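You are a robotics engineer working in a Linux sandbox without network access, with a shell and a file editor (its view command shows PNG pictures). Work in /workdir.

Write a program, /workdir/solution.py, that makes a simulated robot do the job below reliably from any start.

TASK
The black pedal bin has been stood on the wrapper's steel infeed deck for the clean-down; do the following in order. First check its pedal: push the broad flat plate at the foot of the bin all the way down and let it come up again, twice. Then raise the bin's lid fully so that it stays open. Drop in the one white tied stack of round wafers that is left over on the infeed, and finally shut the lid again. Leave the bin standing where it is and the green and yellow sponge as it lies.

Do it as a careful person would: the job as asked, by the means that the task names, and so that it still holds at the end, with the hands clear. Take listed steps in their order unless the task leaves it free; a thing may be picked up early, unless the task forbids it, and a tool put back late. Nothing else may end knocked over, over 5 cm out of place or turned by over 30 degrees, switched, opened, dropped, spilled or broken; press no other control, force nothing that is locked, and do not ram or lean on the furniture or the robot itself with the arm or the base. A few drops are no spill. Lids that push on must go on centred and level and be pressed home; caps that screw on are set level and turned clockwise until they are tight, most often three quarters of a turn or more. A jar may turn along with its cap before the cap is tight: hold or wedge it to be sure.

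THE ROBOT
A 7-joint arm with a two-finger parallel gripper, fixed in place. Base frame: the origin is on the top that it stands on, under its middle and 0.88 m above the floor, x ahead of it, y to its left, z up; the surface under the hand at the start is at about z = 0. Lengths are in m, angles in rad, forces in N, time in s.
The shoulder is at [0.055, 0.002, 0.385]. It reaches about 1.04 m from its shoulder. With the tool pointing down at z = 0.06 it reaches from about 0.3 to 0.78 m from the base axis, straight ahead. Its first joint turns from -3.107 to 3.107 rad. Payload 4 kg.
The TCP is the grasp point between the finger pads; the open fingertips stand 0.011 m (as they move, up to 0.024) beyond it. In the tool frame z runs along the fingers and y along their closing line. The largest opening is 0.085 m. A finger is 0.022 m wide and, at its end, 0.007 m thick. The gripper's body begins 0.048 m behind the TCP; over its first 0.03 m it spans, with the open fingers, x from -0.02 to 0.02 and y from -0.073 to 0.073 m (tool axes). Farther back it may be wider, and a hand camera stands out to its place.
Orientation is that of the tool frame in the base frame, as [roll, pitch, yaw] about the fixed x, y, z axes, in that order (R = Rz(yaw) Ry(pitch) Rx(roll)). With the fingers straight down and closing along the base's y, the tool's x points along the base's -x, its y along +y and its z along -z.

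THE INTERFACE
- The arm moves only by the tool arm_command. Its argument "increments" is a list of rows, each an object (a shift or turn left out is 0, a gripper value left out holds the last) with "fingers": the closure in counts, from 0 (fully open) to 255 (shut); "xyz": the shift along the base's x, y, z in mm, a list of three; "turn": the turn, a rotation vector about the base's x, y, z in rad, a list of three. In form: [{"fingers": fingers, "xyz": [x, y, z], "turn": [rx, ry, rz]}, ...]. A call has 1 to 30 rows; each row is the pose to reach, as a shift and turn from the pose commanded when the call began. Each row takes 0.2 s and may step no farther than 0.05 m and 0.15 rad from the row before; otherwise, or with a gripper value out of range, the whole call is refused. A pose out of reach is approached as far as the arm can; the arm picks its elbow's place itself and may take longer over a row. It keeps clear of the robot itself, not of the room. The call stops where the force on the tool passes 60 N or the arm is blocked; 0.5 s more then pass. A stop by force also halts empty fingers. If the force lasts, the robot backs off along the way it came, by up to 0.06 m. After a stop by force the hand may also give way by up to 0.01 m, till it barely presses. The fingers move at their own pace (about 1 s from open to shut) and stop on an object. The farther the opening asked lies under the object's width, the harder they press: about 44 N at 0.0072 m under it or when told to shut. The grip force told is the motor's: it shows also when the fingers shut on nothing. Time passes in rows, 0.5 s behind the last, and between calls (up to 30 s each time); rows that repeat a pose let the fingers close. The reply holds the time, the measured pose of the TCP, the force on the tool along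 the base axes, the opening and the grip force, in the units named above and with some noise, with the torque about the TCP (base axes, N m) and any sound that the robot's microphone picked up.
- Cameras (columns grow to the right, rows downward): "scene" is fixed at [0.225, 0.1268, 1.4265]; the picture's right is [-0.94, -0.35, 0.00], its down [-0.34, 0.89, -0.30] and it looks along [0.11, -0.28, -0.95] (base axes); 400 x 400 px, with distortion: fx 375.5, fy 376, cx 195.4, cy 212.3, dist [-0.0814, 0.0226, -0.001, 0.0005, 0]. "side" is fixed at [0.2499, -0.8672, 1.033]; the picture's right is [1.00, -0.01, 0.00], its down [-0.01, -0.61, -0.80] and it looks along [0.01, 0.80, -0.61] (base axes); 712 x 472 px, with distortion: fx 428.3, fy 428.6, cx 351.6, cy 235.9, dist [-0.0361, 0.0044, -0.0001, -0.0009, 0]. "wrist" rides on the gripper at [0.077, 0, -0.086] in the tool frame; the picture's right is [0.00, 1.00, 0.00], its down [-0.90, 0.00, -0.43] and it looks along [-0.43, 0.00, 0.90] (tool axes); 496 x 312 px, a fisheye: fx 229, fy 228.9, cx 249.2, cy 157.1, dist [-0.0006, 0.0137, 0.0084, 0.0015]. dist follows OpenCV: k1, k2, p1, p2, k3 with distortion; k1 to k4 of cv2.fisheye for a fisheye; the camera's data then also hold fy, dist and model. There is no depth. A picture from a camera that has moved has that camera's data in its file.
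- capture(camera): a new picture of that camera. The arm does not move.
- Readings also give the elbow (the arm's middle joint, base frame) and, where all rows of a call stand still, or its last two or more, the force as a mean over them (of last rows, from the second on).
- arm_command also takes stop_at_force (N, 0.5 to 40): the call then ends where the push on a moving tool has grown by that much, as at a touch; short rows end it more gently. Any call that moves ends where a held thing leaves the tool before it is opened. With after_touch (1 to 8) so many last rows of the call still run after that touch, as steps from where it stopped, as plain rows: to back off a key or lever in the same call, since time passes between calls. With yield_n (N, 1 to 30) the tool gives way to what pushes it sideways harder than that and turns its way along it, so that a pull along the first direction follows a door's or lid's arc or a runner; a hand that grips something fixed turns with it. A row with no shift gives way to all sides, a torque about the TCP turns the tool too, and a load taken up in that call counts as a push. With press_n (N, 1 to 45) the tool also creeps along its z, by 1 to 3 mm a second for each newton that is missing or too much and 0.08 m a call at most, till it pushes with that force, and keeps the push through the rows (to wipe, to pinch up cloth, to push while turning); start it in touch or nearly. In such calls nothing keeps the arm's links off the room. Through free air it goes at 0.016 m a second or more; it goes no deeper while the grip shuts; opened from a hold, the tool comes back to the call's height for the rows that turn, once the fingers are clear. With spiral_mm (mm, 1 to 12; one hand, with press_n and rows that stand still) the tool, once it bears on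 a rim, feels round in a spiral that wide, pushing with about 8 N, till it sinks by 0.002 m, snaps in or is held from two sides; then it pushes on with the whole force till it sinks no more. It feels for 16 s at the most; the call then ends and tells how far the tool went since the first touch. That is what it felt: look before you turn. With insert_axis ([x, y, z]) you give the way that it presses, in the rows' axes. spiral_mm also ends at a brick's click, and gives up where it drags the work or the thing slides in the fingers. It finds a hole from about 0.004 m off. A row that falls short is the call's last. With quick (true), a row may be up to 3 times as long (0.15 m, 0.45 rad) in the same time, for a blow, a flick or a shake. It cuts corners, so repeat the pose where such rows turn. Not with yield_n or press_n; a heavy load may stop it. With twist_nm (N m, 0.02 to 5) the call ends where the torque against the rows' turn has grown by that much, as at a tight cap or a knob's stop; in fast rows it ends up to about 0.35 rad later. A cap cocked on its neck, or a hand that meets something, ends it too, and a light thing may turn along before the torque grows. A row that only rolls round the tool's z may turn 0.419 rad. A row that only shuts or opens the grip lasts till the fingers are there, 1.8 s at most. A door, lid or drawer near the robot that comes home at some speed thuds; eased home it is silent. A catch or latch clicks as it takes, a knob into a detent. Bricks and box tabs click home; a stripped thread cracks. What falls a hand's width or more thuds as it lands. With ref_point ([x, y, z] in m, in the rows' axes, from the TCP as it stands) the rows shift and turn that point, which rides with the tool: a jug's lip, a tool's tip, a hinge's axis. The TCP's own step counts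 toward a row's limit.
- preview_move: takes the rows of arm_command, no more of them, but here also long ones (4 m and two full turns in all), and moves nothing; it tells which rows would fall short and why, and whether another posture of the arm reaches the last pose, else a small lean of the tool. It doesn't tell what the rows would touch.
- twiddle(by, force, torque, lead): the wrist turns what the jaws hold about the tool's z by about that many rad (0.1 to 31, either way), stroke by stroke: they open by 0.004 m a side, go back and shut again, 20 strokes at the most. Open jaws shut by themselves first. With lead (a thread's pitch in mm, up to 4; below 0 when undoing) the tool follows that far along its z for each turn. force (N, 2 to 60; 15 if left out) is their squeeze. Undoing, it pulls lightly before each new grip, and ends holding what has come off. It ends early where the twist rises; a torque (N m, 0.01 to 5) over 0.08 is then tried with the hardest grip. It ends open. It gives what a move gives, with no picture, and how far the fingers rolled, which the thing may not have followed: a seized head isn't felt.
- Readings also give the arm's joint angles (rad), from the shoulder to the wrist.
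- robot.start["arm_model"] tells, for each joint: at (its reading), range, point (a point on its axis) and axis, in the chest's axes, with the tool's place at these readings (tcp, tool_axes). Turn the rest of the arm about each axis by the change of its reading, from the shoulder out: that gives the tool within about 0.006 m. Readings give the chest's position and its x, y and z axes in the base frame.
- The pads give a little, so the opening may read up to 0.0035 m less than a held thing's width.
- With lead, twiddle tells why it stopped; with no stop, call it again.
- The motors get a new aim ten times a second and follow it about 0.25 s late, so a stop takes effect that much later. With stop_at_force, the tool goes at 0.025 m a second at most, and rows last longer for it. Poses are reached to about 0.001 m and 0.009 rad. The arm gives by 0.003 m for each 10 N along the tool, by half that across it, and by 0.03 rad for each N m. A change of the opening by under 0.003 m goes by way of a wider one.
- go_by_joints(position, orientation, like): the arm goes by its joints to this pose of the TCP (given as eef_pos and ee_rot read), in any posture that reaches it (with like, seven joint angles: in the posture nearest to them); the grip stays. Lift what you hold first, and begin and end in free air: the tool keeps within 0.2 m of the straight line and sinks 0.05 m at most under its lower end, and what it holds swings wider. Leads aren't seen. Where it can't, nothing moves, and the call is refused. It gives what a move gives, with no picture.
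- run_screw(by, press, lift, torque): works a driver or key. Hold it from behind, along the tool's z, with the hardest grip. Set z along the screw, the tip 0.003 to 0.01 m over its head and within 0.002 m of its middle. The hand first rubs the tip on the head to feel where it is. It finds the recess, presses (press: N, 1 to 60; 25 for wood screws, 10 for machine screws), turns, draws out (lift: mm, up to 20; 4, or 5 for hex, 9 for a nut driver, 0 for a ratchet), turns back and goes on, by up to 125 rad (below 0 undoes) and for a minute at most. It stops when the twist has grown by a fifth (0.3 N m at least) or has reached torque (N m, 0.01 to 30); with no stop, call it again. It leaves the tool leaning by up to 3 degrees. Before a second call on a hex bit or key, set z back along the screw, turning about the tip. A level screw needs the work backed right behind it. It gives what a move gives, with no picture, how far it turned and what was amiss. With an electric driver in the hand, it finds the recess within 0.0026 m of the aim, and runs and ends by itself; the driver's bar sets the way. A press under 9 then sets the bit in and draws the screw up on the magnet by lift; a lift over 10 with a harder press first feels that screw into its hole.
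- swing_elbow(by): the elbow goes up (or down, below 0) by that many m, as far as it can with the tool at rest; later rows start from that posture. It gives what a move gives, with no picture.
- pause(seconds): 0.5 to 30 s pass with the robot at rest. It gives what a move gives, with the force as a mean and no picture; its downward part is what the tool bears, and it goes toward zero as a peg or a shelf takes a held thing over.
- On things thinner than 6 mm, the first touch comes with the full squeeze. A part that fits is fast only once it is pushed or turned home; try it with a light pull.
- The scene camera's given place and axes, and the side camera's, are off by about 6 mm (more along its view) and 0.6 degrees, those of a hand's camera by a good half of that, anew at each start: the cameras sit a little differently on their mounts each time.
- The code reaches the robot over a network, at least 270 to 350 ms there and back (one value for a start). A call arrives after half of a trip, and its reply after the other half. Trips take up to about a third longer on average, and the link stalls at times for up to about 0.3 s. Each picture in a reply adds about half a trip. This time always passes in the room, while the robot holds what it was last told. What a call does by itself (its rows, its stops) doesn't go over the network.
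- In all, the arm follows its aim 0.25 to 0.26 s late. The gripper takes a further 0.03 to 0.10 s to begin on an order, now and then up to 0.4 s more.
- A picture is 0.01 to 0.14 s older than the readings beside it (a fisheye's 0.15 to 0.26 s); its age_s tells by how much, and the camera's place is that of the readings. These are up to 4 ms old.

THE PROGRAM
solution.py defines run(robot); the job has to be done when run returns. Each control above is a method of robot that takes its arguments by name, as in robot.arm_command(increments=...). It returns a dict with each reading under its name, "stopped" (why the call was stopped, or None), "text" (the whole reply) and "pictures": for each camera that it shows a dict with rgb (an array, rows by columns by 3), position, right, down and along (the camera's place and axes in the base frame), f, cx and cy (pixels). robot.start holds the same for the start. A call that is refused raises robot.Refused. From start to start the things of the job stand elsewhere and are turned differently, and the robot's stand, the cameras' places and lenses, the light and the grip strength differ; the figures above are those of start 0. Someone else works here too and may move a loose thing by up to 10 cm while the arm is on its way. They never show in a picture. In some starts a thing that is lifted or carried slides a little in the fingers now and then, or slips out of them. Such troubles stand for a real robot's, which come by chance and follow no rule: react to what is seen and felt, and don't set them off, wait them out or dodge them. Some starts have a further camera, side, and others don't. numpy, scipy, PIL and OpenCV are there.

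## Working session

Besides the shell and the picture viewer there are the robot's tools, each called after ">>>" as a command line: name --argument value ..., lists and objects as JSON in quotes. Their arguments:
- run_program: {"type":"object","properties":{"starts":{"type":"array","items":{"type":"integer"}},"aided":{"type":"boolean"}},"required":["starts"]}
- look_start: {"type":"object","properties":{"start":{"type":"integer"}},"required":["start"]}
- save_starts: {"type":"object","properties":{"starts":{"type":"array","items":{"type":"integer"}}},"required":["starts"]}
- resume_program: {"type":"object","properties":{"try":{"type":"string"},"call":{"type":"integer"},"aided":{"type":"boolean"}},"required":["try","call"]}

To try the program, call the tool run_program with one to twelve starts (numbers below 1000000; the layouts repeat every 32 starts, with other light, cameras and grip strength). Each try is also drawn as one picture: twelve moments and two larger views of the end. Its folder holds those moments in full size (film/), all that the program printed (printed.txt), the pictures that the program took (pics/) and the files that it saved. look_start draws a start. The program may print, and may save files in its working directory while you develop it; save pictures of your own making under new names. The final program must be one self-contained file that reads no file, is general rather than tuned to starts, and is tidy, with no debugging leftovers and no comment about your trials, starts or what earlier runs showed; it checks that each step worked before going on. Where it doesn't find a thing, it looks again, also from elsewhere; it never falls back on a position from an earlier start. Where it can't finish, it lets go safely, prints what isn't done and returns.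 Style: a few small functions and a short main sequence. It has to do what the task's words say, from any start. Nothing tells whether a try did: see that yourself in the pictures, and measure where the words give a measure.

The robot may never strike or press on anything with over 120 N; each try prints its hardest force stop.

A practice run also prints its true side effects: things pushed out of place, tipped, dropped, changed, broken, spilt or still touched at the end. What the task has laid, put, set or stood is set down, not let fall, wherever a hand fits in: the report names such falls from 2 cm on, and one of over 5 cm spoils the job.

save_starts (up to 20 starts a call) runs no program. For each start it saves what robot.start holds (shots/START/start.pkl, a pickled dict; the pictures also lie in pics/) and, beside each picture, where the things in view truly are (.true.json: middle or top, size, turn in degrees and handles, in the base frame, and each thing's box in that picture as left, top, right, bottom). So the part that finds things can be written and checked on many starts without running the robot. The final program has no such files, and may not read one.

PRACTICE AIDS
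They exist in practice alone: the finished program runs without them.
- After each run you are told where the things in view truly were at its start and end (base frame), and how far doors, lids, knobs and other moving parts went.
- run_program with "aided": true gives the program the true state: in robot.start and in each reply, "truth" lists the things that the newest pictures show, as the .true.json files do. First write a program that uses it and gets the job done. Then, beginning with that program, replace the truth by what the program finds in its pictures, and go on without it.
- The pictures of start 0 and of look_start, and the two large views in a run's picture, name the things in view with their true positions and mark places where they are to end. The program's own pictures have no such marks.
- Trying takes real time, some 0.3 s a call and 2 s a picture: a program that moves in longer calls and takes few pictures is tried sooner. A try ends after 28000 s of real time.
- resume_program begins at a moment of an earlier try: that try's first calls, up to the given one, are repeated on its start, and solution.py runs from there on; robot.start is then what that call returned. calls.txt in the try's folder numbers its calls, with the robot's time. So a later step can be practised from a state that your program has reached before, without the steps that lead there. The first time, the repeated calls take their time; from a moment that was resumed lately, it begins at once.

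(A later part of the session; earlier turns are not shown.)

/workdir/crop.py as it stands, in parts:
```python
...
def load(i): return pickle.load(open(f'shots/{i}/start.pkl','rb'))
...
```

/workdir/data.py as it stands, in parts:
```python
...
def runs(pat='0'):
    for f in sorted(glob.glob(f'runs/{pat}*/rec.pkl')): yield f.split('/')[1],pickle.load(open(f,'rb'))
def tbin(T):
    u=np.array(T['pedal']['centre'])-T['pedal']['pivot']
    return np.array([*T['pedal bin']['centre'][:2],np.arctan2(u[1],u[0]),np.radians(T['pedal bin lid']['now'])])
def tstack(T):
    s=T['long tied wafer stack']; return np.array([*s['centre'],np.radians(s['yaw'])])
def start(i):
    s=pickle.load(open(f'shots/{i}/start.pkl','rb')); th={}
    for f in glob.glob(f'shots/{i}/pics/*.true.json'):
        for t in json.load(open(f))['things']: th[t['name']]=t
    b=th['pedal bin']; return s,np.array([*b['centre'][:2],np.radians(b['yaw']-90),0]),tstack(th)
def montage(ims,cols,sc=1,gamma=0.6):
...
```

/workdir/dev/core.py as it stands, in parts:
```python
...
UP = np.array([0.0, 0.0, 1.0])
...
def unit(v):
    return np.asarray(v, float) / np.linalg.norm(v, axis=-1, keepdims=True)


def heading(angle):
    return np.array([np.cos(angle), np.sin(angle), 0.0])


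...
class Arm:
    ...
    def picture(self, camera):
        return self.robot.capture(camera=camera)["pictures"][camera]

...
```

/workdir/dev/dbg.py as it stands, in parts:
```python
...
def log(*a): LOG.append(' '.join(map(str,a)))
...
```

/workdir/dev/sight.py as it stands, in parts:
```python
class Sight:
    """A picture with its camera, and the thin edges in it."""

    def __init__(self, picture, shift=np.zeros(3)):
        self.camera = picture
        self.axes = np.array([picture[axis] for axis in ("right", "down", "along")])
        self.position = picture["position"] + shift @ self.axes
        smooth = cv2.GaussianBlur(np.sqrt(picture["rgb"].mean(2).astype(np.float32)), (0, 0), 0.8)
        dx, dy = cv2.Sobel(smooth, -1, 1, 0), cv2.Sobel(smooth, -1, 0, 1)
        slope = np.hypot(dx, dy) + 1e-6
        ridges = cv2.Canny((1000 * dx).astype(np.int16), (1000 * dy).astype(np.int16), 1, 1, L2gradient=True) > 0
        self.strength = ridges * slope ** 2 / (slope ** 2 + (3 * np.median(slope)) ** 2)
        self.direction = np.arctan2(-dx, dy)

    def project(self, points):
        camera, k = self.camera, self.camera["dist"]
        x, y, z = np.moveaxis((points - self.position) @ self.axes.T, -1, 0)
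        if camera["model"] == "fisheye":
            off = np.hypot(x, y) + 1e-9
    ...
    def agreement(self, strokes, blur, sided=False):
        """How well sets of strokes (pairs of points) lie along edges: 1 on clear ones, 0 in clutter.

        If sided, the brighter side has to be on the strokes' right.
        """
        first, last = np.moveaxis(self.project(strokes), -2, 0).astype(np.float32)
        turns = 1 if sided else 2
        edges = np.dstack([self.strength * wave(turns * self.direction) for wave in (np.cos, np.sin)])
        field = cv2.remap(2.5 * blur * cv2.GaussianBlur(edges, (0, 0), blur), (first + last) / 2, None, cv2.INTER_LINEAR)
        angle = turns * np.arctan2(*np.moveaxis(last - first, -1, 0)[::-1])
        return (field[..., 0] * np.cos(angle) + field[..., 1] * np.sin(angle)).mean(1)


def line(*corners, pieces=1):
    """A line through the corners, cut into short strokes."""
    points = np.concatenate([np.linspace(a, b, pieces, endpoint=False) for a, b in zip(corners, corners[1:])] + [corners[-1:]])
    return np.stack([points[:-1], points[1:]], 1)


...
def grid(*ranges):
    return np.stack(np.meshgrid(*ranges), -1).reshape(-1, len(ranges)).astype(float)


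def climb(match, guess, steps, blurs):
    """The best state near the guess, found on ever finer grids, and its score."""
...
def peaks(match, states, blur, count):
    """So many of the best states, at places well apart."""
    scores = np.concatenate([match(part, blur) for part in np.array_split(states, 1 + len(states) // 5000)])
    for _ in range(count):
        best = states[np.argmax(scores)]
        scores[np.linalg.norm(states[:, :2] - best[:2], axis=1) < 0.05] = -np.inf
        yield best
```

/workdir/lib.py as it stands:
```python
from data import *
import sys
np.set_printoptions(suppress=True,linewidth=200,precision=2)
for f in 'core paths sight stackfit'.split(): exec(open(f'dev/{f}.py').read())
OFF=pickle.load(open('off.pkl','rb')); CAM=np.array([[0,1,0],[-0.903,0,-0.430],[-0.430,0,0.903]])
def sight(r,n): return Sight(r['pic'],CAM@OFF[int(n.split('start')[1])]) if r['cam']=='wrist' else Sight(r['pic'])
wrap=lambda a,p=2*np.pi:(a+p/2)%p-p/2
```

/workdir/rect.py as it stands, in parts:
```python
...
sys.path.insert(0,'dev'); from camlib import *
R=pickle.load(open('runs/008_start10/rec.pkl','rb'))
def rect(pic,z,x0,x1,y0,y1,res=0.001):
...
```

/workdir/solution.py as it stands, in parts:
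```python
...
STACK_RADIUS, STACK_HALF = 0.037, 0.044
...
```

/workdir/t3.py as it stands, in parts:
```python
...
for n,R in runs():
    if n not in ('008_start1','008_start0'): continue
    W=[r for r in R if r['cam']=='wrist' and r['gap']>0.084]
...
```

```bash
cd /workdir && cat > t14.py <<'EOF'
import pickle,numpy as np
D=pickle.load(open('feat.pkl','rb'))
for k in D:
    F,d=D[k]; D[k]=(np.c_[F,np.tanh(F[:,4]/0.7)],d)
for w in ([0,1,-1,0,0,0,0.5],[0,1,-1,0,0,0,1],[0,1,-2,0,0,0,1],[1,0,-2,0,0,0,1],[1,0,-2,0,0,0,0.5],[1,0,-2,0,0,0.5,0.5],[1,0,-2,0,0,0.5,1],[1,0,-2,0,0,1,1],[0,1,-2,0,0,1,1],[1,0,-3,0,0,1,1],[1,0,-1,0,0,1,1],[0,0,-2,0,0,1,0.5]):
  for cam in 'scene','side':
    m=[];T=[];Fa=[]
    for i in range(32):
        F,d=D[i,cam]; s=F@w; m.append(s[d<0.04].max()-s[d>0.08].max()); T.append(s[d<0.04].max()); Fa.append(s[d>0.08].max())
    m=np.array(m); print(w if cam=='scene' else '',cam,'wins',(m>0).sum(),'med %.2f'%np.median(m),np.sort(m)[:4].round(2),np.argsort(m)[:4],'T %.2f F %.2f'%(min(T),max(Fa)),end=' | ' if cam=='scene' else '\n')
EOF
python3 t14.py
```

```text
[0, 1, -1, 0, 0, 0, 0.5] scene wins 31 med 0.39 [-0.12  0.05  0.08  0.08] [25 26 20 31] T 0.79 F 1.24 |  side wins 21 med 0.12 [-0.56 -0.28 -0.13 -0.12] [ 0 20 10 11] T 0.64 F 1.37
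[0, 1, -1, 0, 0, 0, 1] scene wins 30 med 0.46 [-0.23 -0.07  0.07  0.12] [25 26 31 20] T 1.09 F 1.72 |  side wins 22 med 0.13 [-0.57 -0.17 -0.14 -0.12] [ 0 12 20  5] T 1.07 F 1.84
[0, 1, -2, 0, 0, 0, 1] scene wins 31 med 0.46 [-0.11  0.06  0.07  0.17] [25 20 26 21] T 1.01 F 1.58 |  side wins 23 med 0.11 [-0.65 -0.16 -0.15 -0.13] [ 0  5 19 11] T 0.92 F 1.74
[1, 0, -2, 0, 0, 0, 1] scene wins 31 med 0.27 [-0.07  0.01  0.03  0.06] [25 20  5 26] T 1.21 F 1.62 |  side wins 21 med 0.08 [-0.41 -0.28 -0.25 -0.23] [ 0 19 12  5] T 1.13 F 1.74
[1, 0, -2, 0, 0, 0, 0.5] scene wins 30 med 0.25 [-0.08 -0.03  0.06  0.09] [25 20 21  5] T 0.91 F 1.15 |  side wins 21 med 0.06 [-0.38 -0.23 -0.2  -0.15] [ 0  5 19  9] T 0.81 F 1.29
[1, 0, -2, 0, 0, 0.5, 0.5] scene wins 31 med 0.38 [-0.17  0.01  0.12  0.19] [25 20  6 26] T 1.18 F 1.39 |  side wins 22 med 0.10 [-0.57 -0.31 -0.27 -0.26] [ 0 19 26  5] T 1.04 F 1.85
[1, 0, -2, 0, 0, 0.5, 1] scene wins 31 med 0.44 [-0.03  0.05  0.08  0.16] [25 20 26  5] T 1.47 F 1.83 |  side wins 22 med 0.11 [-0.58 -0.33 -0.3  -0.27] [ 0 19  5 26] T 1.41 F 2.32
[1, 0, -2, 0, 0, 1, 1] scene wins 31 med 0.60 [-0.12  0.07  0.15  0.26] [25 20 26  6] T 1.74 F 2.13 |  side wins 23 med 0.19 [-0.74 -0.5  -0.43 -0.43] [ 0 26  5 19] T 1.65 F 2.90
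[0, 1, -2, 0, 0, 1, 1] scene wins 31 med 0.77 [-0.21  0.15  0.17  0.33] [25 20 26  6] T 1.54 F 2.09 |  side wins 24 med 0.31 [-0.98 -0.53 -0.42 -0.4 ] [ 0 26  5 19] T 1.46 F 2.90
[1, 0, -3, 0, 0, 1, 1] scene wins 31 med 0.59 [-0.17  0.04  0.22  0.25] [25 20  6 26] T 1.54 F 2.00 |  side wins 22 med 0.14 [-0.82 -0.54 -0.53 -0.47] [ 0 19 26  5] T 1.42 F 2.81
[1, 0, -1, 0, 0, 1, 1] scene wins 31 med 0.60 [-0.05  0.02  0.1   0.32] [25 26 20  6] T 1.83 F 2.30 |  side wins 24 med 0.25 [-0.67 -0.41 -0.41 -0.39] [ 0 19 26  5] T 1.85 F 3.00
[0, 0, -2, 0, 0, 1, 0.5] scene wins 30 med 0.29 [-0.15 -0.14  0.08  0.08] [20 25  6 24] T 0.43 F 0.93 |  side wins 18 med 0.02 [-0.49 -0.45 -0.4  -0.4 ] [ 0 19 26  5] T 0.33 F 1.44
```

```bash
cd /workdir && python3 - <<'EOF'
s=open('dev/sight.py').read()
s=s.replace('''"""A picture with its camera, and the thin edges in it."""''','''"""A picture with its camera, and the thin edges, the brightness and the fine grain in it."""''')
s=s.replace('''        self.direction = np.arctan2(-dx, dy)
''','''        self.direction = np.arctan2(-dx, dy)
        light = np.log(picture["rgb"].min(2).astype(np.float32) + 8)
        grain = cv2.GaussianBlur(np.abs(light - cv2.medianBlur(light, 3)), (0, 0), 1.5)
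        self.light = cv2.GaussianBlur(light, (0, 0), 1.5)
        self.grain = np.tanh(np.log(0.5 + 0.5 * grain / (np.median(grain) + 1e-4)) / 0.7)
''')
s=s.replace('''first, last = np.moveaxis(self.project(strokes), -2, 0).astype(np.float32)''','''first, last = np.moveaxis(self.project(strokes), -2, 0)''')
s=s.replace('''cv2.remap(2.5 * blur * cv2.GaussianBlur(edges, (0, 0), blur), (first + last) / 2, None, cv2.INTER_LINEAR)''','''sample(2.5 * blur * cv2.GaussianBlur(edges, (0, 0), blur), (first + last) / 2)''')
s=s.replace('''def line(''','''def sample(image, pixels, border=cv2.BORDER_CONSTANT):
    return cv2.remap(image, pixels.astype(np.float32), None, cv2.INTER_LINEAR, borderMode=border)


def line(''')
open('dev/sight.py','w').write(s)
EOF
cat > dev/stackfit.py <<'EOF'


def stack_axis(states):
    yaw, pitch = states[..., 3], states[..., 4]
    return np.stack([np.cos(yaw) * np.cos(pitch), np.sin(yaw) * np.cos(pitch), np.sin(pitch)], -1)


def stack_outline(sight, states):
    """Points round the stack as it is seen, for each of its states: x, y, z, and the yaw and pitch of its axis."""
    axis, eye = stack_axis(states), sight.position - states[:, :3]
    beyond = (eye * axis).sum(1, keepdims=True)
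    near = eye - beyond * axis
    grazing = np.arccos((STACK_RADIUS / np.linalg.norm(near, axis=1, keepdims=True)).clip(max=1))
    share, along, around = np.arange(5) / 5, [], []
    for end in (1, -1):
        arc = 2 * grazing - 2 * np.pi * (end * beyond > STACK_HALF)
        along += [end + 0 * share, end * (1 - 2 * share)]
        around += [end * (share * arc - grazing), end * grazing + 0 * share]
    around = np.hstack(around)[..., None]
    return (states[:, None, :3] + STACK_HALF * np.hstack(along)[:, None] * axis[:, None]
            + STACK_RADIUS * (np.cos(around) * unit(near)[:, None] + np.sin(around) * np.cross(axis, unit(near))[:, None]))


def stack_edges(sight, outline, blur):
    return sight.agreement(np.stack([outline, np.roll(outline, -1, 1)], 2), blur, sided=True)


def stack_likeness(sight, states, blur):
    """Up to 3 where a shape like the stack's is clearly outlined, evenly brighter than its ground, and finely ribbed."""
    outline, middle = stack_outline(sight, states), sight.project(states[:, None, :3])
    spokes = sight.project(outline) - middle
    inside, outside = (sample(sight.light, middle + share * spokes, cv2.BORDER_REPLICATE) for share in (0.6, 1.35))
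    contrast = np.tanh((np.minimum(inside, np.median(inside, 1, keepdims=True)) - outside) / 0.2)
    grain = np.median(sample(sight.grain, middle + 0.6 * spokes), 1)
    return stack_edges(sight, outline, blur) + np.sort(contrast)[:, :10].mean(1) - 2 * inside.std(1) + grain
EOF
cat > t15.py <<'EOF'
from lib import *
rng=np.random.default_rng(0)
def fit(S,c,span,z=0.037):
    X=np.arange(-span,span,0.012)
    G=grid(c[0]+X,c[1]+X,[z],np.radians([0,30,60,90,120,150]),[0])
    m=lambda x,bl:stack_likeness(S,x,bl); out=[]
    for g in peaks(m,G,4,3):
        g,v=climb(m,g,[0.005,0.005,0.006,0.2,0],[4,3,2,2])
        f,e=climb(lambda x,bl:stack_edges(S,stack_outline(S,x),bl),g,[0.002,0.002,0.004,0.05,0],[2,1.5,1.5,1.2])
        out.append((v,e,g,f))
    return sorted(out,key=lambda o:-o[0])
for n,R in runs():
    for k,r in enumerate(R):
        if r['cam']!='wrist' or 'long tied wafer stack' not in r['truth']: continue
        S=sight(r,n); t=tstack(r['truth']); d=np.linalg.norm(S.position-t[:3]); u=S.project(t[:3])
        if r['tag'] not in ('find_stack','follow_stack','stack1','stack2','stack3','stack') and d>0.4: continue
        if r['gap']<0.084: continue
        o=fit(S,t[:2]+rng.uniform(-.03,.03,2),0.2); v,e,g,f=o[0]
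        fa=max([(x[0],x[1]) for x in o if np.hypot(*(x[2][:2]-t[:2]))>0.05] or [(0,0)])
        print(n[2:],k,r['tag'][:7],'d%.2f'%d,u.round().astype(int),'z%.0f'%(1000*t[2]),'%.2f %.2f'%(v,e),'F %.2f %.2f'%fa,(1000*(g-np.r_[t,0])[:3]).round().astype(int),(1000*(f-np.r_[t,0])[:3]).round().astype(int),'%.0f'%np.degrees(wrap(f[3]-t[3],np.pi)))
EOF
time python3 t15.py
```

```text
7_start18 11 stack2 d0.30 [251 157] z37 2.91 1.07 F 1.40 0.38 [0 0 0] [-1  1  3] 1
7_start18 12 stack3 d0.20 [251 145] z37 2.42 0.80 F 1.02 0.45 [-1  1  1] [0 1 2] 1
7_start3 11 stack2 d0.29 [248 160] z37 2.21 0.99 F 0.61 0.21 [1 3 8] [1 3 8] -0
7_start3 12 stack3 d0.18 [246 153] z37 1.30 0.45 F 0.70 0.24 [ -1 -13   2] [-1 -9  3] -1
8_start0 11 stack2 d0.30 [244 154] z37 1.91 0.77 F 1.31 0.52 [  0   6 -19] [ 0  2 -1] 1
8_start0 12 stack3 d0.19 [244 143] z37 1.95 0.75 F 0.62 0.52 [-1 -1 -1] [-1 -1  0] 1
8_start1 11 stack2 d0.30 [249 158] z37 2.55 0.90 F 0.95 0.43 [-2  3  3] [-2  3  4] 1
8_start1 12 stack3 d0.19 [249 148] z37 1.82 0.38 F 0.00 0.00 [ -7  19 -13] [ -5  23 -15] 30
8_start1 16 stack2 d0.30 [249 157] z37 2.68 0.89 F 0.78 0.28 [1 3 2] [1 3 3] -0
8_start1 17 stack3 d0.19 [248 148] z37 1.92 0.48 F 0.00 0.00 [ 0 22 -4] [  2  27 -13] 15
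8_start1 21 stack2 d0.30 [249 156] z38 2.67 0.88 F 0.92 0.46 [0 3 3] [0 3 3] 1
8_start1 22 stack3 d0.19 [249 149] z38 1.92 0.42 F 0.00 0.00 [7 9 9] [ 6 10 10] 19
8_start10 11 stack2 d0.29 [249 156] z37 2.44 0.86 F 1.27 0.31 [0 2 4] [0 2 2] 0
8_start10 12 stack3 d0.24 [274 228] z37 2.19 0.47 F 1.19 0.28 [42 -5 -2] [50 -3  3] -1
8_start10 13 stack3 d0.18 [247 145] z37 1.78 0.50 F 0.96 0.31 [ 25   4 -16] [ 18   7 -16] -2
8_start10 17 stack2 d0.29 [251 155] z38 2.59 0.94 F 1.24 0.30 [-1  3 -3] [0 2 2] -0
8_start10 18 stack3 d0.20 [251 139] z38 1.51 0.37 F 0.76 0.37 [18 24 17] [18 26 17] 27
8_start10 22 stack2 d0.31 [251 155] z38 2.08 0.76 F 0.60 0.24 [ 2  3 -2] [0 2 3] -2
8_start10 23 lost d0.31 [251 155] z38 2.06 0.57 F 0.97 0.27 [  9  12 -24] [ 4  3 -6] 1
8_start11 11 stack2 d0.30 [248 155] z37 2.72 1.03 F 0.77 0.50 [1 0 3] [ 1 -1  4] 0
8_start11 12 stack3 d0.19 [249 148] z37 2.30 0.76 F 0.46 0.43 [0 0 1] [ 1 -1  1] -0
8_start12 11 stack2 d0.30 [246 159] z37 2.37 0.84 F 1.37 0.41 [0 0 6] [0 1 5] 1
8_start12 12 stack3 d0.19 [243 151] z37 2.01 0.45 F 1.12 0.49 [10 -4 -9] [10 -5 -9] -0
8_start14 11 stack2 d0.30 [250 154] z37 2.34 0.85 F 1.46 0.45 [ 0 -1  7] [ 0 -1  6] 0
8_start14 12 stack3 d0.19 [251 144] z37 1.85 0.43 F 0.50 0.45 [-22 -25  -3] [-24 -23   1] 0
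8_start14 16 stack2 d0.34 [249 154] z37 1.90 0.64 F 0.88 0.43 [ 12 -23 -26] [  9 -14 -14] 1
8_start14 17 lost d0.34 [249 154] z37 1.90 0.66 F 0.99 0.44 [ 14 -19 -22] [  7 -10  -9] 2
8_start14 20 stack2 d0.34 [249 154] z37 1.87 0.71 F 0.97 0.42 [ 13 -19 -20] [  7 -10  -9] 1
8_start14 21 lost d0.34 [249 154] z37 1.96 0.61 F 0.95 0.43 [ 13 -23 -24] [ 13 -21 -22] -3
8_start2 11 stack2 d0.30 [248 157] z37 1.58 0.33 F 0.89 0.36 [ 4 -5 -2] [10 -6 17] 90
8_start2 12 stack3 d0.19 [247 149] z37 2.11 0.78 F 0.76 0.36 [-1  0  1] [0 1 2] 0
8_start5 11 stack2 d0.30 [250 157] z37 2.79 1.08 F 0.87 0.44 [-1  0  2] [-1 -1  3] 0
8_start5 12 stack3 d0.20 [252 151] z37 1.86 0.69 F 0.71 0.16 [  7  -3 -10] [-2 -1  3] -1
8_start6 11 stack2 d0.31 [250 156] z37 2.86 1.05 F 1.10 0.46 [1 3 1] [1 2 4] -1
8_start6 12 stack3 d0.20 [251 149] z37 2.14 0.81 F 0.83 0.24 [ -4   6 -10] [2 1 1] 0
8_start7 11 stack2 d0.30 [249 155] z37 2.57 0.87 F 1.09 0.50 [ 0 -1  4] [-1  0  6] 0
8_start7 12 stack3 d0.19 [249 145] z37 1.79 0.44 F 0.83 0.44 [-15  -2  13] [-21  -2   9] -39
8_start8 11 stack2 d0.31 [250 157] z37 2.74 1.01 F 1.02 0.61 [1 0 2] [0 0 4] -0
8_start8 12 stack3 d0.20 [249 150] z37 2.23 0.79 F 0.62 0.47 [ 0 -2  1] [ 0 -2  1] -0
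8_start9 11 stack2 d0.30 [251 160] z37 2.87 0.97 F 0.77 0.49 [ 1 -2  3] [ 0 -3  5] 0
8_start9 12 stack3 d0.19 [249 154] z37 2.16 0.81 F 1.01 0.25 [ -1  -6 -10] [ 1 -1  1] 1
0_start21 11 find_st d0.30 [249 158] z37 2.54 1.10 F 1.07 0.37 [-2  2  7] [0 2 4] 1
0_start21 12 follow_ d0.19 [249 151] z37 1.76 0.60 F 1.13 0.67 [0 1 5] [0 1 2] 2
0_start25 11 find_st d0.30 [248 156] z37 2.38 1.07 F 0.88 0.66 [3 1 3] [3 0 6] 0
0_start25 12 follow_ d0.19 [248 148] z37 1.96 0.52 F 0.44 0.33 [  5  23 -11] [ 6 22 -8] 24
0_start26 11 find_st d0.30 [249 158] z37 2.60 1.11 F 0.45 0.47 [-1  2  3] [0 1 6] -0
0_start26 12 follow_ d0.19 [248 151] z37 2.02 0.76 F 0.69 0.44 [0 1 3] [0 1 2] -0
0_start27 11 find_st d0.31 [247 156] z37 2.81 1.03 F 1.14 0.49 [1 2 0] [1 1 3] 0
0_start27 12 follow_ d0.19 [171  76] z37 2.43 0.89 F 0.98 0.29 [0 1 0] [0 2 0] 0
0_start27 13 follow_ d0.20 [246 147] z37 2.15 0.65 F 0.56 0.39 [0 3 2] [1 1 1] 1
0_start28 11 find_st d0.31 [249 157] z37 2.58 0.92 F 1.62 0.46 [0 0 0] [-2  0  4] 0
0_start28 12 follow_ d0.20 [251 150] z37 2.12 0.82 F 0.90 0.52 [ 4 -8 -9] [-1 -1  1] 1
0_start29 11 find_st d0.29 [247 156] z37 2.28 1.06 F 0.76 0.58 [0 4 6] [-1  2  4] 1
0_start29 12 follow_ d0.18 [245 148] z37 1.71 0.46 F 1.47 0.59 [  2 -13 -11] [-2 -6 -5] 4
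0_start30 11 find_st d0.30 [249 157] z37 2.71 1.11 F 0.53 0.24 [0 3 5] [0 2 5] 1
0_start30 12 follow_ d0.19 [249 148] z37 1.89 0.64 F 1.11 0.24 [10 -1 -3] [1 1 1] 0
0_start31 11 find_st d0.30 [247 157] z37 2.80 1.10 F 1.28 0.63 [-2  3  3] [-2  2  5] -0
0_start31 12 follow_ d0.19 [246 148] z37 1.90 0.69 F 0.72 0.33 [-1  2  1] [0 2 1] -1
real	0m25.194s
user	0m24.581s
sys	0m0.897s
```

```bash
cd /workdir && cat > t16.py <<'EOF'
from lib import *
src=open('t15.py').read(); exec(src[:src.index('for n,R in runs')])
want={'008_start1':[12],'008_start7':[12],'010_start25':[12],'008_start2':[11],'008_start14':[12,16],'008_start10':[12,18],'007_start3':[12]}
ims=[]
for n,R in runs():
    for k in want.get(n,[]):
        r=R[k]; S=sight(r,n); t=tstack(r['truth']); v,e,g,f=fit(S,t[:2],0.1)[0]
        im=cv2.resize(r['pic']['rgb'],None,fx=2,fy=2,interpolation=cv2.INTER_CUBIC)
        for st,col in ((np.r_[t,0],(0,255,0)),(f,(255,0,0))):
            for p in S.project(stack_outline(S,st[None]))[0]: cv2.circle(im,(int(2*p[0]+.5),int(2*p[1]+.5)),3,col,-1)
        ims.append((im[100:560,220:780],f'{n} {k}'))
montage(ims,3,gamma=0.9)
EOF
python3 t16.py
```

```text
(no output)
```

View /workdir/pics/c.png

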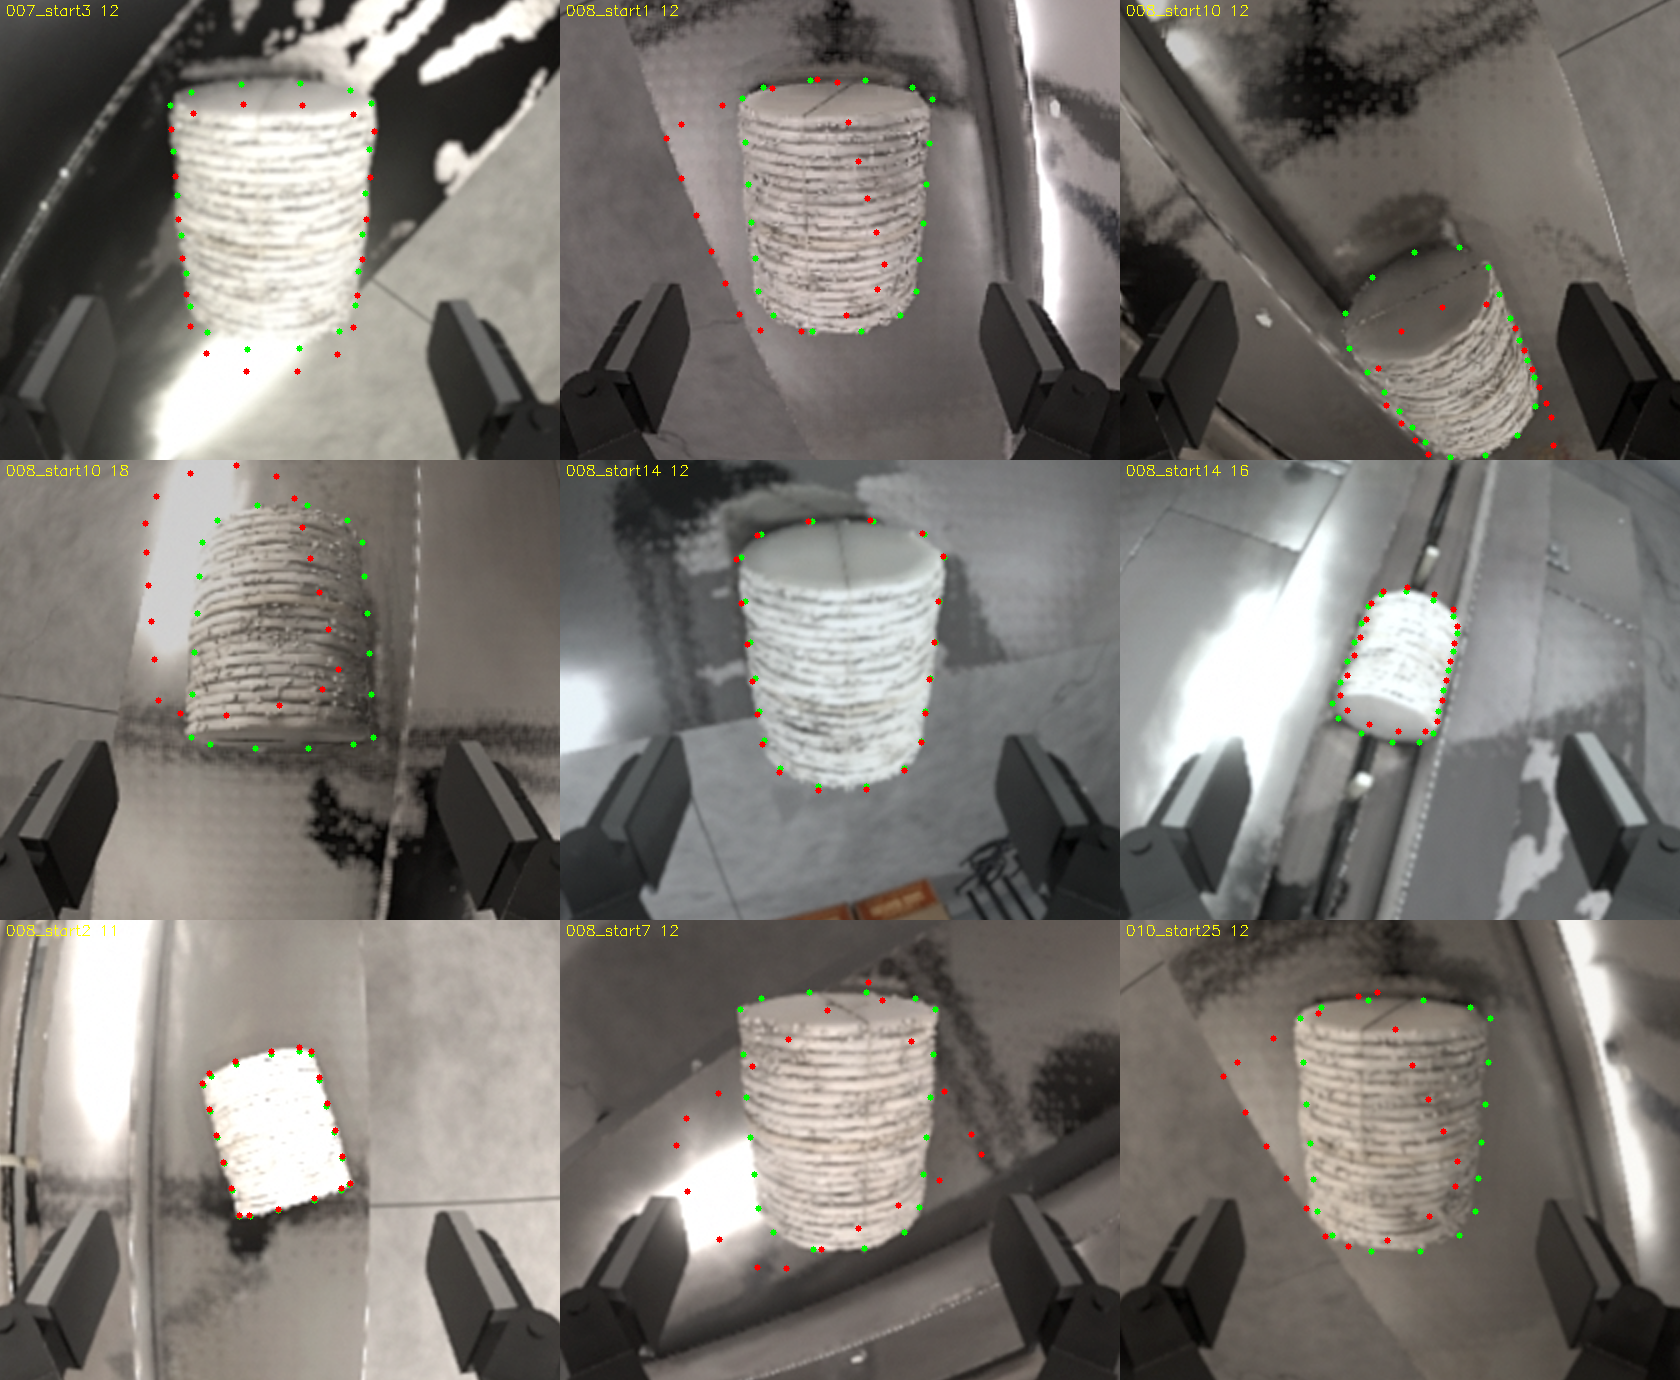

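```bash
cd /workdir && cat > dev/stackfit.py <<'EOF'


class StackShapes:
    """The stack as a camera would see it in each of many states: x, y, z, and the yaw and pitch of its axis."""

    def __init__(self, sight, states):
        self.sight, self.centre, self.axis = sight, states[:, None, :3], stack_axis(states)[:, None]
        eye = sight.position - self.centre
        self.beyond = (eye * self.axis).sum(2)
        near = eye - self.beyond[..., None] * self.axis
        self.near, self.grazing = unit(near), np.arccos((STACK_RADIUS / np.linalg.norm(near, axis=2)).clip(max=1))

    def surface(self, along, around, width=1.0):
        return self.centre + STACK_HALF * along[..., None] * self.axis + STACK_RADIUS * (
            np.cos(around)[..., None] * self.near + (width * np.sin(around))[..., None] * np.cross(self.axis, self.near))

    def outline(self):
        share, parts = np.arange(6) / 6, []
        for end in (1, -1):
            arc = 2 * self.grazing - 2 * np.pi * (end * self.beyond > STACK_HALF)
            parts += [self.surface(end + 0 * share, end * (share * arc - self.grazing)),
                      self.surface(end * (1 - 2 * share), end * self.grazing)]
        return np.concatenate(parts, 1)

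    def edges(self, blur):
        outline = self.outline()
        return self.sight.agreement(np.stack([outline, np.roll(outline, -1, 1)], 2), blur, sided=True)

    def ribs(self, blur):
        """How much more the picture is ribbed like the stack within its bounds than just beyond them."""
        along, across = grid(*2 * [np.linspace(-1, 1, 5)]).T
        rim = np.maximum(np.abs(along), np.abs(across)) == 1
        scores = []
        for stretch, width, which in ((0.88, 1.0, slice(None)), (1.2, 1.4, rim)):
            ends = [self.surface(stretch * along[which], across[which] + turn, width) for turn in (-0.03, 0.03)]
            scores.append(self.sight.agreement(np.stack(ends, 2), blur) / blur)
        return scores[0] - scores[1]

    def patch(self):
        """How evenly brighter than its ground, and how finely grained, the picture is there."""
        middle = self.sight.project(self.centre)
        spokes = self.sight.project(self.outline()) - middle
        inside, outside = (sample(self.sight.light, middle + share * spokes, cv2.BORDER_REPLICATE) for share in (0.6, 1.35))
        contrast = np.tanh((np.minimum(inside, np.median(inside, 1, keepdims=True)) - outside) / 0.2)
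        grain = np.median(sample(self.sight.grain, middle + 0.6 * spokes), 1)
        return np.sort(contrast)[:, :12].mean(1) - 2 * inside.std(1) + grain


def stack_axis(states):
    yaw, pitch = states[..., 3], states[..., 4]
    return np.stack([np.cos(yaw) * np.cos(pitch), np.sin(yaw) * np.cos(pitch), np.sin(pitch)], -1)
EOF
cat > t15.py <<'EOF'
from lib import *
rng=np.random.default_rng(0)
WR,WP=map(float,sys.argv[1:3]) if len(sys.argv)>2 else (2,0.3)
def score(S,x,bl):
    sh=StackShapes(S,x); return sh.edges(bl)+WR*sh.ribs(bl)+WP*sh.patch()-15*np.abs(x[:,2]-0.037).clip(max=0.012)
def fit(S,c,span,z=0.037):
    X=np.arange(-span,span,0.009)
    G=grid(c[0]+X,c[1]+X,[z],np.radians(np.arange(0,180,20)),[0])
    m=lambda x,bl:score(S,x,bl); out=[]
    for g in peaks(m,G,3.5,2):
        g,v=climb(m,g,[0.005,0.005,0.008,0.12,0],[3,2.5,2,1.5,1.5])
        sh=StackShapes(S,g[None]); out.append((v,(sh.edges(1.5)[0],sh.ribs(1.5)[0],sh.patch()[0]),g,g))
    return sorted(out,key=lambda o:-o[0])
E=[];N=[]
for n,R in runs():
    for k,r in enumerate(R):
        if r['cam']!='wrist' or 'long tied wafer stack' not in r['truth']: continue
        S=sight(r,n); t=tstack(r['truth']); d=np.linalg.norm(S.position-t[:3]); u=S.project(t[:3])
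        if d>0.4 or r['gap']<0.084: continue
        o=fit(S,t[:2]+rng.uniform(-.03,.03,2),0.15); v,e,g,f=o[0]
        fa=max([x[0] for x in o if np.hypot(*(x[2][:2]-t[:2]))>0.06] or [0])
        a=heading(t[3]); er=f[:3]-t[:3]
        E.append([v,*e,fa,1000*er@a,1000*er@np.cross(UP,a),1000*er[2],np.degrees(wrap(f[3]-t[3],np.pi))]); N.append(f'{n} {k} {d:.2f}')
E=np.array(E); print('score edges ribs patch false along across z yaw'); print(E.mean(0),E.std(0),E.min(0),E.max(0),sep='\n')
for k in np.argsort(-np.abs(E[:,5:]).max(1))[:7]: print(N[k],E[k])
EOF
time python3 t15.py 2 0.3 & python3 t15.py 1 0.2 > o2.txt; wait; cat o2.txt
```

```text
score edges ribs patch false along across z yaw
[ 1.75  0.81  0.29  1.26  0.64 -0.56  0.1   0.46  0.6 ]
[0.25 0.18 0.11 0.32 0.35 2.01 3.19 1.84 3.68]
[  1.02   0.31   0.07   0.67   0.    -9.12 -20.72  -6.3   -3.75]
[ 2.24  1.12  0.51  1.78  1.53  3.61  3.6   7.03 25.19]
008_start10 18 0.20 [  1.02   0.31   0.24   0.77   0.58  -9.12 -20.72  -1.    25.19]
008_start10 12 0.24 [ 1.75  0.61  0.43  0.98  0.   -1.47  3.6   1.22  7.63]
007_start3 11 0.29 [ 1.5   1.1   0.1   0.98  0.58  2.71 -0.48  7.03  0.35]
010_start31 11 0.30 [ 1.79  0.94  0.24  1.54  1.09 -1.83 -2.88  6.35 -0.42]
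008_start5 12 0.20 [ 1.84  0.56  0.51  1.18  0.68 -5.43 -1.58 -6.3   0.92]
010_start27 13 0.20 [ 1.64  0.41  0.43  1.2   0.45 -4.65  1.47  0.   -0.87]
008_start14 12 0.19 [ 1.84  0.75  0.4   1.22  0.68  1.35  2.19  4.35 -0.37]
score edges ribs patch false along across z yaw
[ 1.35  0.86  0.26  1.26  0.5  -0.35  0.15  0.59  0.47]
[0.19 0.17 0.11 0.33 0.23 1.76 3.01 1.38 3.14]
[  0.71   0.36  -0.03   0.64   0.    -9.63 -18.83  -3.05  -2.37]
[ 1.68  1.14  0.46  1.77  0.97  3.76  3.66  6.25 22.04]
008_start10 18 0.20 [  0.71   0.36   0.22   0.67   0.44  -9.63 -18.83  -1.    22.04]
008_start10 12 0.24 [ 1.22  0.62  0.43  0.98  0.   -0.58  3.66  1.95  7.59]
007_start3 11 0.29 [ 1.29  1.1   0.09  0.99  0.54  2.44 -0.5   6.25  0.35]
010_start25 11 0.30 [ 1.46  1.03  0.16  1.31  0.67  3.76  2.14  0.   -0.63]
008_start10 13 0.18 [ 1.08  0.55  0.41  0.83  0.   -1.25 -3.61 -3.05 -0.36]
008_start1 16 0.30 [ 1.47  0.89  0.23  1.73  0.75 -0.    3.22  0.    0.3 ]
010_start26 12 0.19 [ 1.37  0.85  0.35  1.12  0.56 -1.43  1.2   3.17 -1.  ]
real	0m52.597s
user	0m48.747s
sys	0m2.945s
```

```bash
cd /workdir && python3 - <<'EOF'
s=open('t15.py').read()
s=s.replace("return sh.edges(bl)+","o=sh.outline(); return (1-WU)*sh.edges(bl)+WU*S.agreement(np.stack([o,np.roll(o,-1,1)],2),bl)+").replace("WR,WP=map(float,sys.argv[1:3])","WR,WP,WU=map(float,sys.argv[1:4])")
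s=s.replace("        a=heading(t[3])","        fa=max(fit(S,t[:2]+d,0.09)[0][0] for d in ([0.2,0],[-0.2,0],[0,0.2],[0,-0.2])) if d>0.28 else 0\n        a=heading(t[3])")
open('t15.py','w').write(s)
EOF
time python3 t15.py 1.5 0.2 0.5 & python3 t15.py 3 0.2 0.3 > o2.txt; wait; cat o2.txt
```

```text
score edges ribs patch false along across z yaw
[ 1.44  0.83  0.27  1.26  0.41 -0.32  0.16  0.72  0.32]
[0.19 0.19 0.11 0.32 0.4  1.75 3.1  1.42 3.47]
[  0.72   0.32  -0.     0.66   0.    -9.38 -20.49  -1.    -5.67]
[ 1.78  1.16  0.46  1.78  1.16  3.36  3.01  7.03 24.49]
008_start10 18 0.20 [  0.72   0.32   0.23   0.77   0.    -9.38 -20.49  -1.    24.49]
007_start3 11 0.29 [ 1.31  1.1   0.1   0.98  0.62  2.71 -0.48  7.03  0.35]
008_start10 12 0.24 [ 1.37  0.56  0.44  0.89  0.    0.77  1.08  1.95 -5.67]
010_start31 11 0.30 [ 1.51  1.16  0.09  1.62  1.01 -0.1  -2.82  3.91 -0.38]
007_start3 12 0.18 [ 1.05  0.51  0.28  0.74  0.    1.81  0.49  0.   -3.42]
010_start25 11 0.30 [ 1.49  1.05  0.15  1.31  0.89  3.36  2.3   0.   -0.3 ]
010_start29 11 0.29 [1.3  1.14 0.05 0.88 0.98 1.66 1.51 3.17 0.21]
score edges ribs patch false along across z yaw
[ 1.94  0.68  0.35  1.18  0.71  1.51 -3.62  0.05 -1.22]
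[ 0.25  0.2   0.11  0.49  0.7  24.86 20.7   2.43 13.19]
[   1.32    0.13    0.11   -0.96    0.   -118.09 -130.54   -6.35  -84.05]
[  2.51   1.11   0.54   1.78   1.94 123.8    7.19   9.47  34.99]
008_start12 11 0.30 [   1.94    0.35    0.5     0.6     1.94   80.07 -130.54    0.     34.99]
010_start29 11 0.29 [  1.84   0.35   0.53  -0.25   1.83 123.8    1.85   0.68 -84.05]
008_start0 11 0.30 [   1.69    0.32    0.54   -0.96    1.47 -118.09  -90.83    1.17  -38.21]
008_start10 18 0.20 [ 1.53  0.13  0.46  0.16  0.   -1.13 -9.24 -0.95 12.56]
010_start31 11 0.30 [ 1.91  0.81  0.32  1.51  1.4  -2.31 -3.44  9.47 -0.42]
007_start3 11 0.29 [ 1.5   1.06  0.13  0.98  0.89  3.17 -0.45  8.2   0.35]
008_start10 12 0.24 [ 2.05  0.61  0.43  0.98  0.   -1.47  3.6   1.22  7.78]
real	2m29.831s
user	2m15.555s
sys	0m8.007s
```

```bash
cd /workdir && cat > t17.py <<'EOF'
from lib import *
def spot(S,G):
    return np.concatenate([(lambda sh:sh.edges(2.5)+sh.patch())(StackShapes(S,g)) for g in np.array_split(G,1+len(G)//5000)])
X=np.arange(-0.8,0.8,0.014)
def smap(S,b):
    G=grid(b[0]+X,b[1]+X,[0.037],np.radians([0,45,90,135]),[0]); m=spot(S,G).reshape(len(X),len(X),4).max(2)
    return (cv2.dilate(m,np.ones((3,3)))-0.9).clip(0).ravel(),G[::4]
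def rep(m,G,b,t):
    d=np.hypot(*(G[:,:2]-t[:2]).T); ok=(np.hypot(*G[:,:2].T)<1.05)&(np.hypot(*(G[:,:2]-b[:2]).T)<0.8)&(np.hypot(*(G[:,:2]-b[:2]).T)>0.15)
    return '%.1f/%.1f'%(m[d<0.05].max(),m[ok&(d>0.1)].max())
RR=dict((int(n.split('start')[1]),(n,R)) for n,R in runs())
for i in range(32):
    s,b,t=start(i); a,G=smap(Sight(s['pictures']['scene']),b); c,_=smap(Sight(s['pictures']['side']),b); o=[rep(a,G,b,t),rep(c,G,b,t),rep(a+c,G,b,t)]
    if i in RR:
        n,R=RR[i]; k=[k for k,r in enumerate(R) if tbin(r['truth'])[3]>1.5 and r['cam']=='scene'][0]
        e=smap(Sight(R[k]['pic']),b)[0]; f=smap(Sight(R[k+1]['pic']),b)[0]; w=smap(sight(R[k-1],n),b)[0]
        o+=['fresh',rep(e,G,b,t),rep(f,G,b,t),'wrist',rep(w,G,b,t),'sums',rep(a+e,G,b,t),rep(a+e+f,G,b,t)]
    print(i,*o)
EOF
time python3 t17.py
```

```text
0 1.6/0.7 0.7/1.6 2.2/1.6 fresh 1.5/0.7 0.0/0.7 wrist 0.0/0.5 sums 3.0/1.3 3.0/1.3
1 1.4/0.5 1.4/0.6 2.8/1.0 fresh 1.3/1.3 0.7/0.0 wrist 1.4/0.6 sums 2.7/1.3 3.4/1.3
2 1.2/0.8 1.3/1.0 2.5/1.2 fresh 0.9/0.9 0.8/0.6 wrist 0.0/0.6 sums 2.1/1.5 2.9/1.5
3 1.9/1.0 1.4/1.1 3.3/1.5 fresh 1.9/1.2 0.0/1.1 wrist 0.7/0.6 sums 3.8/1.9 3.8/1.9
4 1.6/0.5 1.0/0.7 2.6/0.7
5 1.2/0.8 0.6/1.0 1.9/1.2 fresh 1.2/0.7 0.0/0.5 wrist 1.5/0.5 sums 2.5/1.1 2.5/1.4
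6 1.3/0.9 1.7/0.8 2.9/1.3 fresh 1.2/0.9 0.0/0.7 wrist 0.0/1.4 sums 2.5/1.5 2.5/1.7
7 1.8/0.4 1.5/1.2 3.3/1.5 fresh 0.0/0.9 0.5/0.2 wrist 0.0/1.3 sums 1.8/0.9 1.8/0.9
8 1.6/0.5 1.1/0.7 2.7/0.7 fresh 0.0/1.2 0.0/0.2 wrist 1.2/1.2 sums 1.6/1.7 1.6/1.9
9 1.6/0.7 0.9/1.1 2.6/1.1 fresh 0.2/1.2 1.5/0.6 wrist 0.0/1.0 sums 1.9/1.3 3.4/1.3
10 1.4/0.6 1.0/1.1 2.4/1.2 fresh 0.2/1.1 0.0/0.6 wrist 1.3/1.1 sums 1.7/1.1 1.7/1.1
11 1.5/0.7 1.3/1.2 2.8/1.2 fresh 1.5/1.1 1.3/0.5 wrist 0.0/0.4 sums 3.0/1.2 4.3/1.2
12 1.7/0.4 0.7/0.8 2.5/0.8 fresh 1.7/1.1 0.0/0.8 wrist 0.0/1.4 sums 3.4/1.3 3.4/1.3
13 1.7/0.8 1.7/1.0 3.4/1.2
14 2.0/0.8 1.6/0.8 3.6/1.2 fresh 1.9/0.6 0.5/0.3 wrist 0.9/0.5 sums 3.9/1.4 4.5/1.4
15 1.1/0.2 1.5/0.8 2.6/0.8
16 1.6/0.4 1.5/1.0 3.1/1.0
17 1.6/0.4 1.4/0.6 3.0/0.6
18 1.6/1.0 1.0/0.8 2.6/1.3 fresh 1.7/1.1 0.0/0.8 wrist 1.5/0.6 sums 3.3/1.6 3.3/1.6
19 1.5/0.4 0.9/1.3 1.5/1.3
20 0.9/0.7 0.6/0.9 1.4/1.3
21 1.4/0.9 1.4/0.9 2.8/1.4 fresh 1.5/0.6 1.6/1.0 wrist 0.4/0.7 sums 2.9/1.1 4.5/1.5Traceback (most recent call last):
  File "/workdir/t17.py", line 15, in <module>
    n,R=RR[i]; k=[k for k,r in enumerate(R) if tbin(r['truth'])[3]>1.5 and r['cam']=='scene'][0]
                 ~~~~~~~~~~~~~~~~~~~~~~~~~~~~~~~~~~~~~~~~~~~~~~~~~~~~~~~~~~~~~~~~~~~~~~~~~~~~^^^
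IndexError: list index out of range

real	1m36.262s
user	1m25.299s
sys	0m10.389s
```

```bash
cd /workdir && cat > t15.py <<'EOF'
from lib import *
rng=np.random.default_rng(0)
WR,WP=map(float,sys.argv[1:3])
def score(S,x,bl):
    sh=StackShapes(S,x); return sh.edges(bl)+WR*sh.ribs(bl)+WP*sh.patch()-15*np.abs(x[:,2]-0.037).clip(max=0.012)
def fit(S,c,span,z=0.037):
    X=np.arange(-span,span,0.009)
    G=grid(c[0]+X,c[1]+X,[z],np.radians(np.arange(0,180,20)),[0])
    m=lambda x,bl:score(S,x,bl); out=[]
    for g in peaks(m,G,3.5,1):
        g,v=climb(m,g,[0.005,0.005,0.008,0.12,0],[3,2.5,2,1.5,1.5])
        sh=StackShapes(S,g[None]); out.append((v,(sh.edges(1.5)[0],sh.ribs(1.5)[0],sh.patch()[0]),g,g))
    return sorted(out,key=lambda o:-o[0])
E=[];N=[];F=[]
for n,R in runs():
    for k,r in enumerate(R):
        if r['cam']!='wrist' or 'long tied wafer stack' not in r['truth']: continue
        S=sight(r,n); t=tstack(r['truth']); d=np.linalg.norm(S.position-t[:3]); u=S.project(t[:3])
        if d>0.4 or r['gap']<0.084: continue
        o=fit(S,t[:2]+rng.uniform(-.03,.03,2),0.15); v,e,g,f=o[0]
        vt=climb(lambda x,bl:score(S,x,bl),np.r_[t,0],[0.001,0.001,0,0.02,0],[1.5])[1]
        a=heading(t[3]); er=f[:3]-t[:3]
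        E.append([v,*e,vt,1000*er@a,1000*er@np.cross(UP,a),1000*er[2],np.degrees(wrap(f[3]-t[3],np.pi)),d]); N.append(f'{n} {k}')
        for dd in ([0.2,0],[-0.2,0],[0,0.2],[0,-0.2]):
            v,e,g,f=fit(S,t[:2]+dd,0.09)[0]; F.append([v,*e,d])
E=np.array(E);F=np.array(F); print('score edges ribs patch truthscore along across z yaw'); print(E.mean(0),E.std(0),E.min(0),E.max(0),sep='\n')
for k in np.argsort(-np.abs(E[:,5:]).max(1))[:5]: print(N[k],E[k])
for name,q in (('far',lambda d:d>0.27),('near',lambda d:d<0.27)):
    e=E[q(E[:,-1])]; f=F[q(F[:,-1])]; print(name,'true'); print(e[np.argsort(e[:,0])[:4],:4]); print('false'); print(f[np.argsort(-f[:,0])[:4],:4])
EOF
time python3 t15.py 1.5 0.5 & python3 t15.py 2 0.7 > o2.txt; wait; cat o2.txt
```

```text
score edges ribs patch truthscore along across z yaw
[ 1.87  0.83  0.27  1.28  1.82 -0.57  0.1   0.46  0.71  0.25]
[0.27 0.18 0.11 0.31 0.31 2.   3.24 1.65 3.65 0.06]
[  1.05   0.31  -0.01   0.69   0.57  -9.12 -20.72  -5.13  -3.42   0.18]
[ 2.36  1.16  0.51  1.78  2.35  3.36  3.86  7.03 25.12  0.34]
008_start10 18 [  1.05   0.31   0.24   0.77   0.57  -9.12 -20.72  -1.    25.12   0.2 ]
008_start10 12 [ 1.73  0.6   0.43  0.98  1.64 -2.05  3.56  0.73  7.56  0.24]
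007_start3 11 [ 1.64  1.1   0.1   0.97  1.45  2.71 -0.48  7.03 -0.09  0.29]
010_start27 13 [ 1.77  0.47  0.43  1.34  1.72 -5.09  3.86 -1.14  6.72  0.2 ]
008_start5 12 [ 1.82  0.56  0.51  1.15  1.8  -5.47 -1.6  -5.13  0.5   0.2 ]
far true
[[ 1.39  0.85 -0.01  1.12]
 [ 1.42  0.85  0.11  0.82]
 [ 1.5   0.88  0.18  0.69]
 [ 1.53  0.9   0.17  0.74]]
false
[[1.41 0.34 0.5  0.62]
 [1.14 0.71 0.22 0.2 ]
 [1.12 0.07 0.53 0.58]
 [1.08 0.36 0.28 0.67]]
near true
[[1.05 0.31 0.24 0.77]
 [1.32 0.54 0.26 0.8 ]
 [1.53 0.71 0.23 0.99]
 [1.54 0.52 0.42 0.87]]
false
[[0.86 0.33 0.36 0.02]
 [0.79 0.24 0.17 0.61]
 [0.78 0.24 0.15 0.63]
 [0.78 0.39 0.2  0.18]]
score edges ribs patch truthscore along across z yaw
[ 2.26  0.77  0.29  1.31  2.21 -0.96  0.26 -0.25  0.72  0.25]
[0.34 0.19 0.11 0.3  0.38 4.04 3.32 3.68 3.96 0.06]
[  1.34   0.29   0.07   0.76   0.73 -26.25 -20.41 -25.3   -6.07   0.18]
[ 2.89  1.12  0.53  1.78  2.89  4.96  6.63  6.98 25.12  0.34]
008_start14 21 [  1.99   0.6    0.35   1.25   1.94 -26.25   6.63 -25.3    0.81   0.34]
008_start10 18 [  1.34   0.31   0.24   0.78   0.73  -9.08 -20.41  -1.    25.12   0.2 ]
008_start10 12 [ 2.14  0.6   0.43  0.98  2.   -2.05  3.56  0.73  7.56  0.24]
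010_start27 13 [ 2.26  0.43  0.43  1.37  2.13 -4.86  3.4   0.    7.06  0.2 ]
007_start3 11 [ 1.88  1.03  0.13  0.99  1.67  3.47 -0.43  6.98 -0.09  0.29]
far true
[[1.64 0.85 0.11 0.81]
 [1.65 0.69 0.07 1.18]
 [1.75 0.75 0.21 0.85]
 [1.76 0.84 0.2  0.76]]
false
[[1.79 0.35 0.5  0.63]
 [1.51 0.09 0.53 0.6 ]
 [1.49 0.51 0.44 0.22]
 [1.38 0.09 0.18 1.33]]
near true
[[1.34 0.31 0.24 0.78]
 [1.61 0.54 0.26 0.8 ]
 [1.85 0.67 0.27 0.97]
 [1.93 0.43 0.41 0.97]]
false
[[1.04 0.32 0.37 0.05]
 [0.99 0.24 0.13 0.7 ]
 [0.98 0.24 0.17 0.56]
 [0.94 0.36 0.02 0.9 ]]
real	1m33.194s
user	1m26.061s
sys	0m5.874s
```

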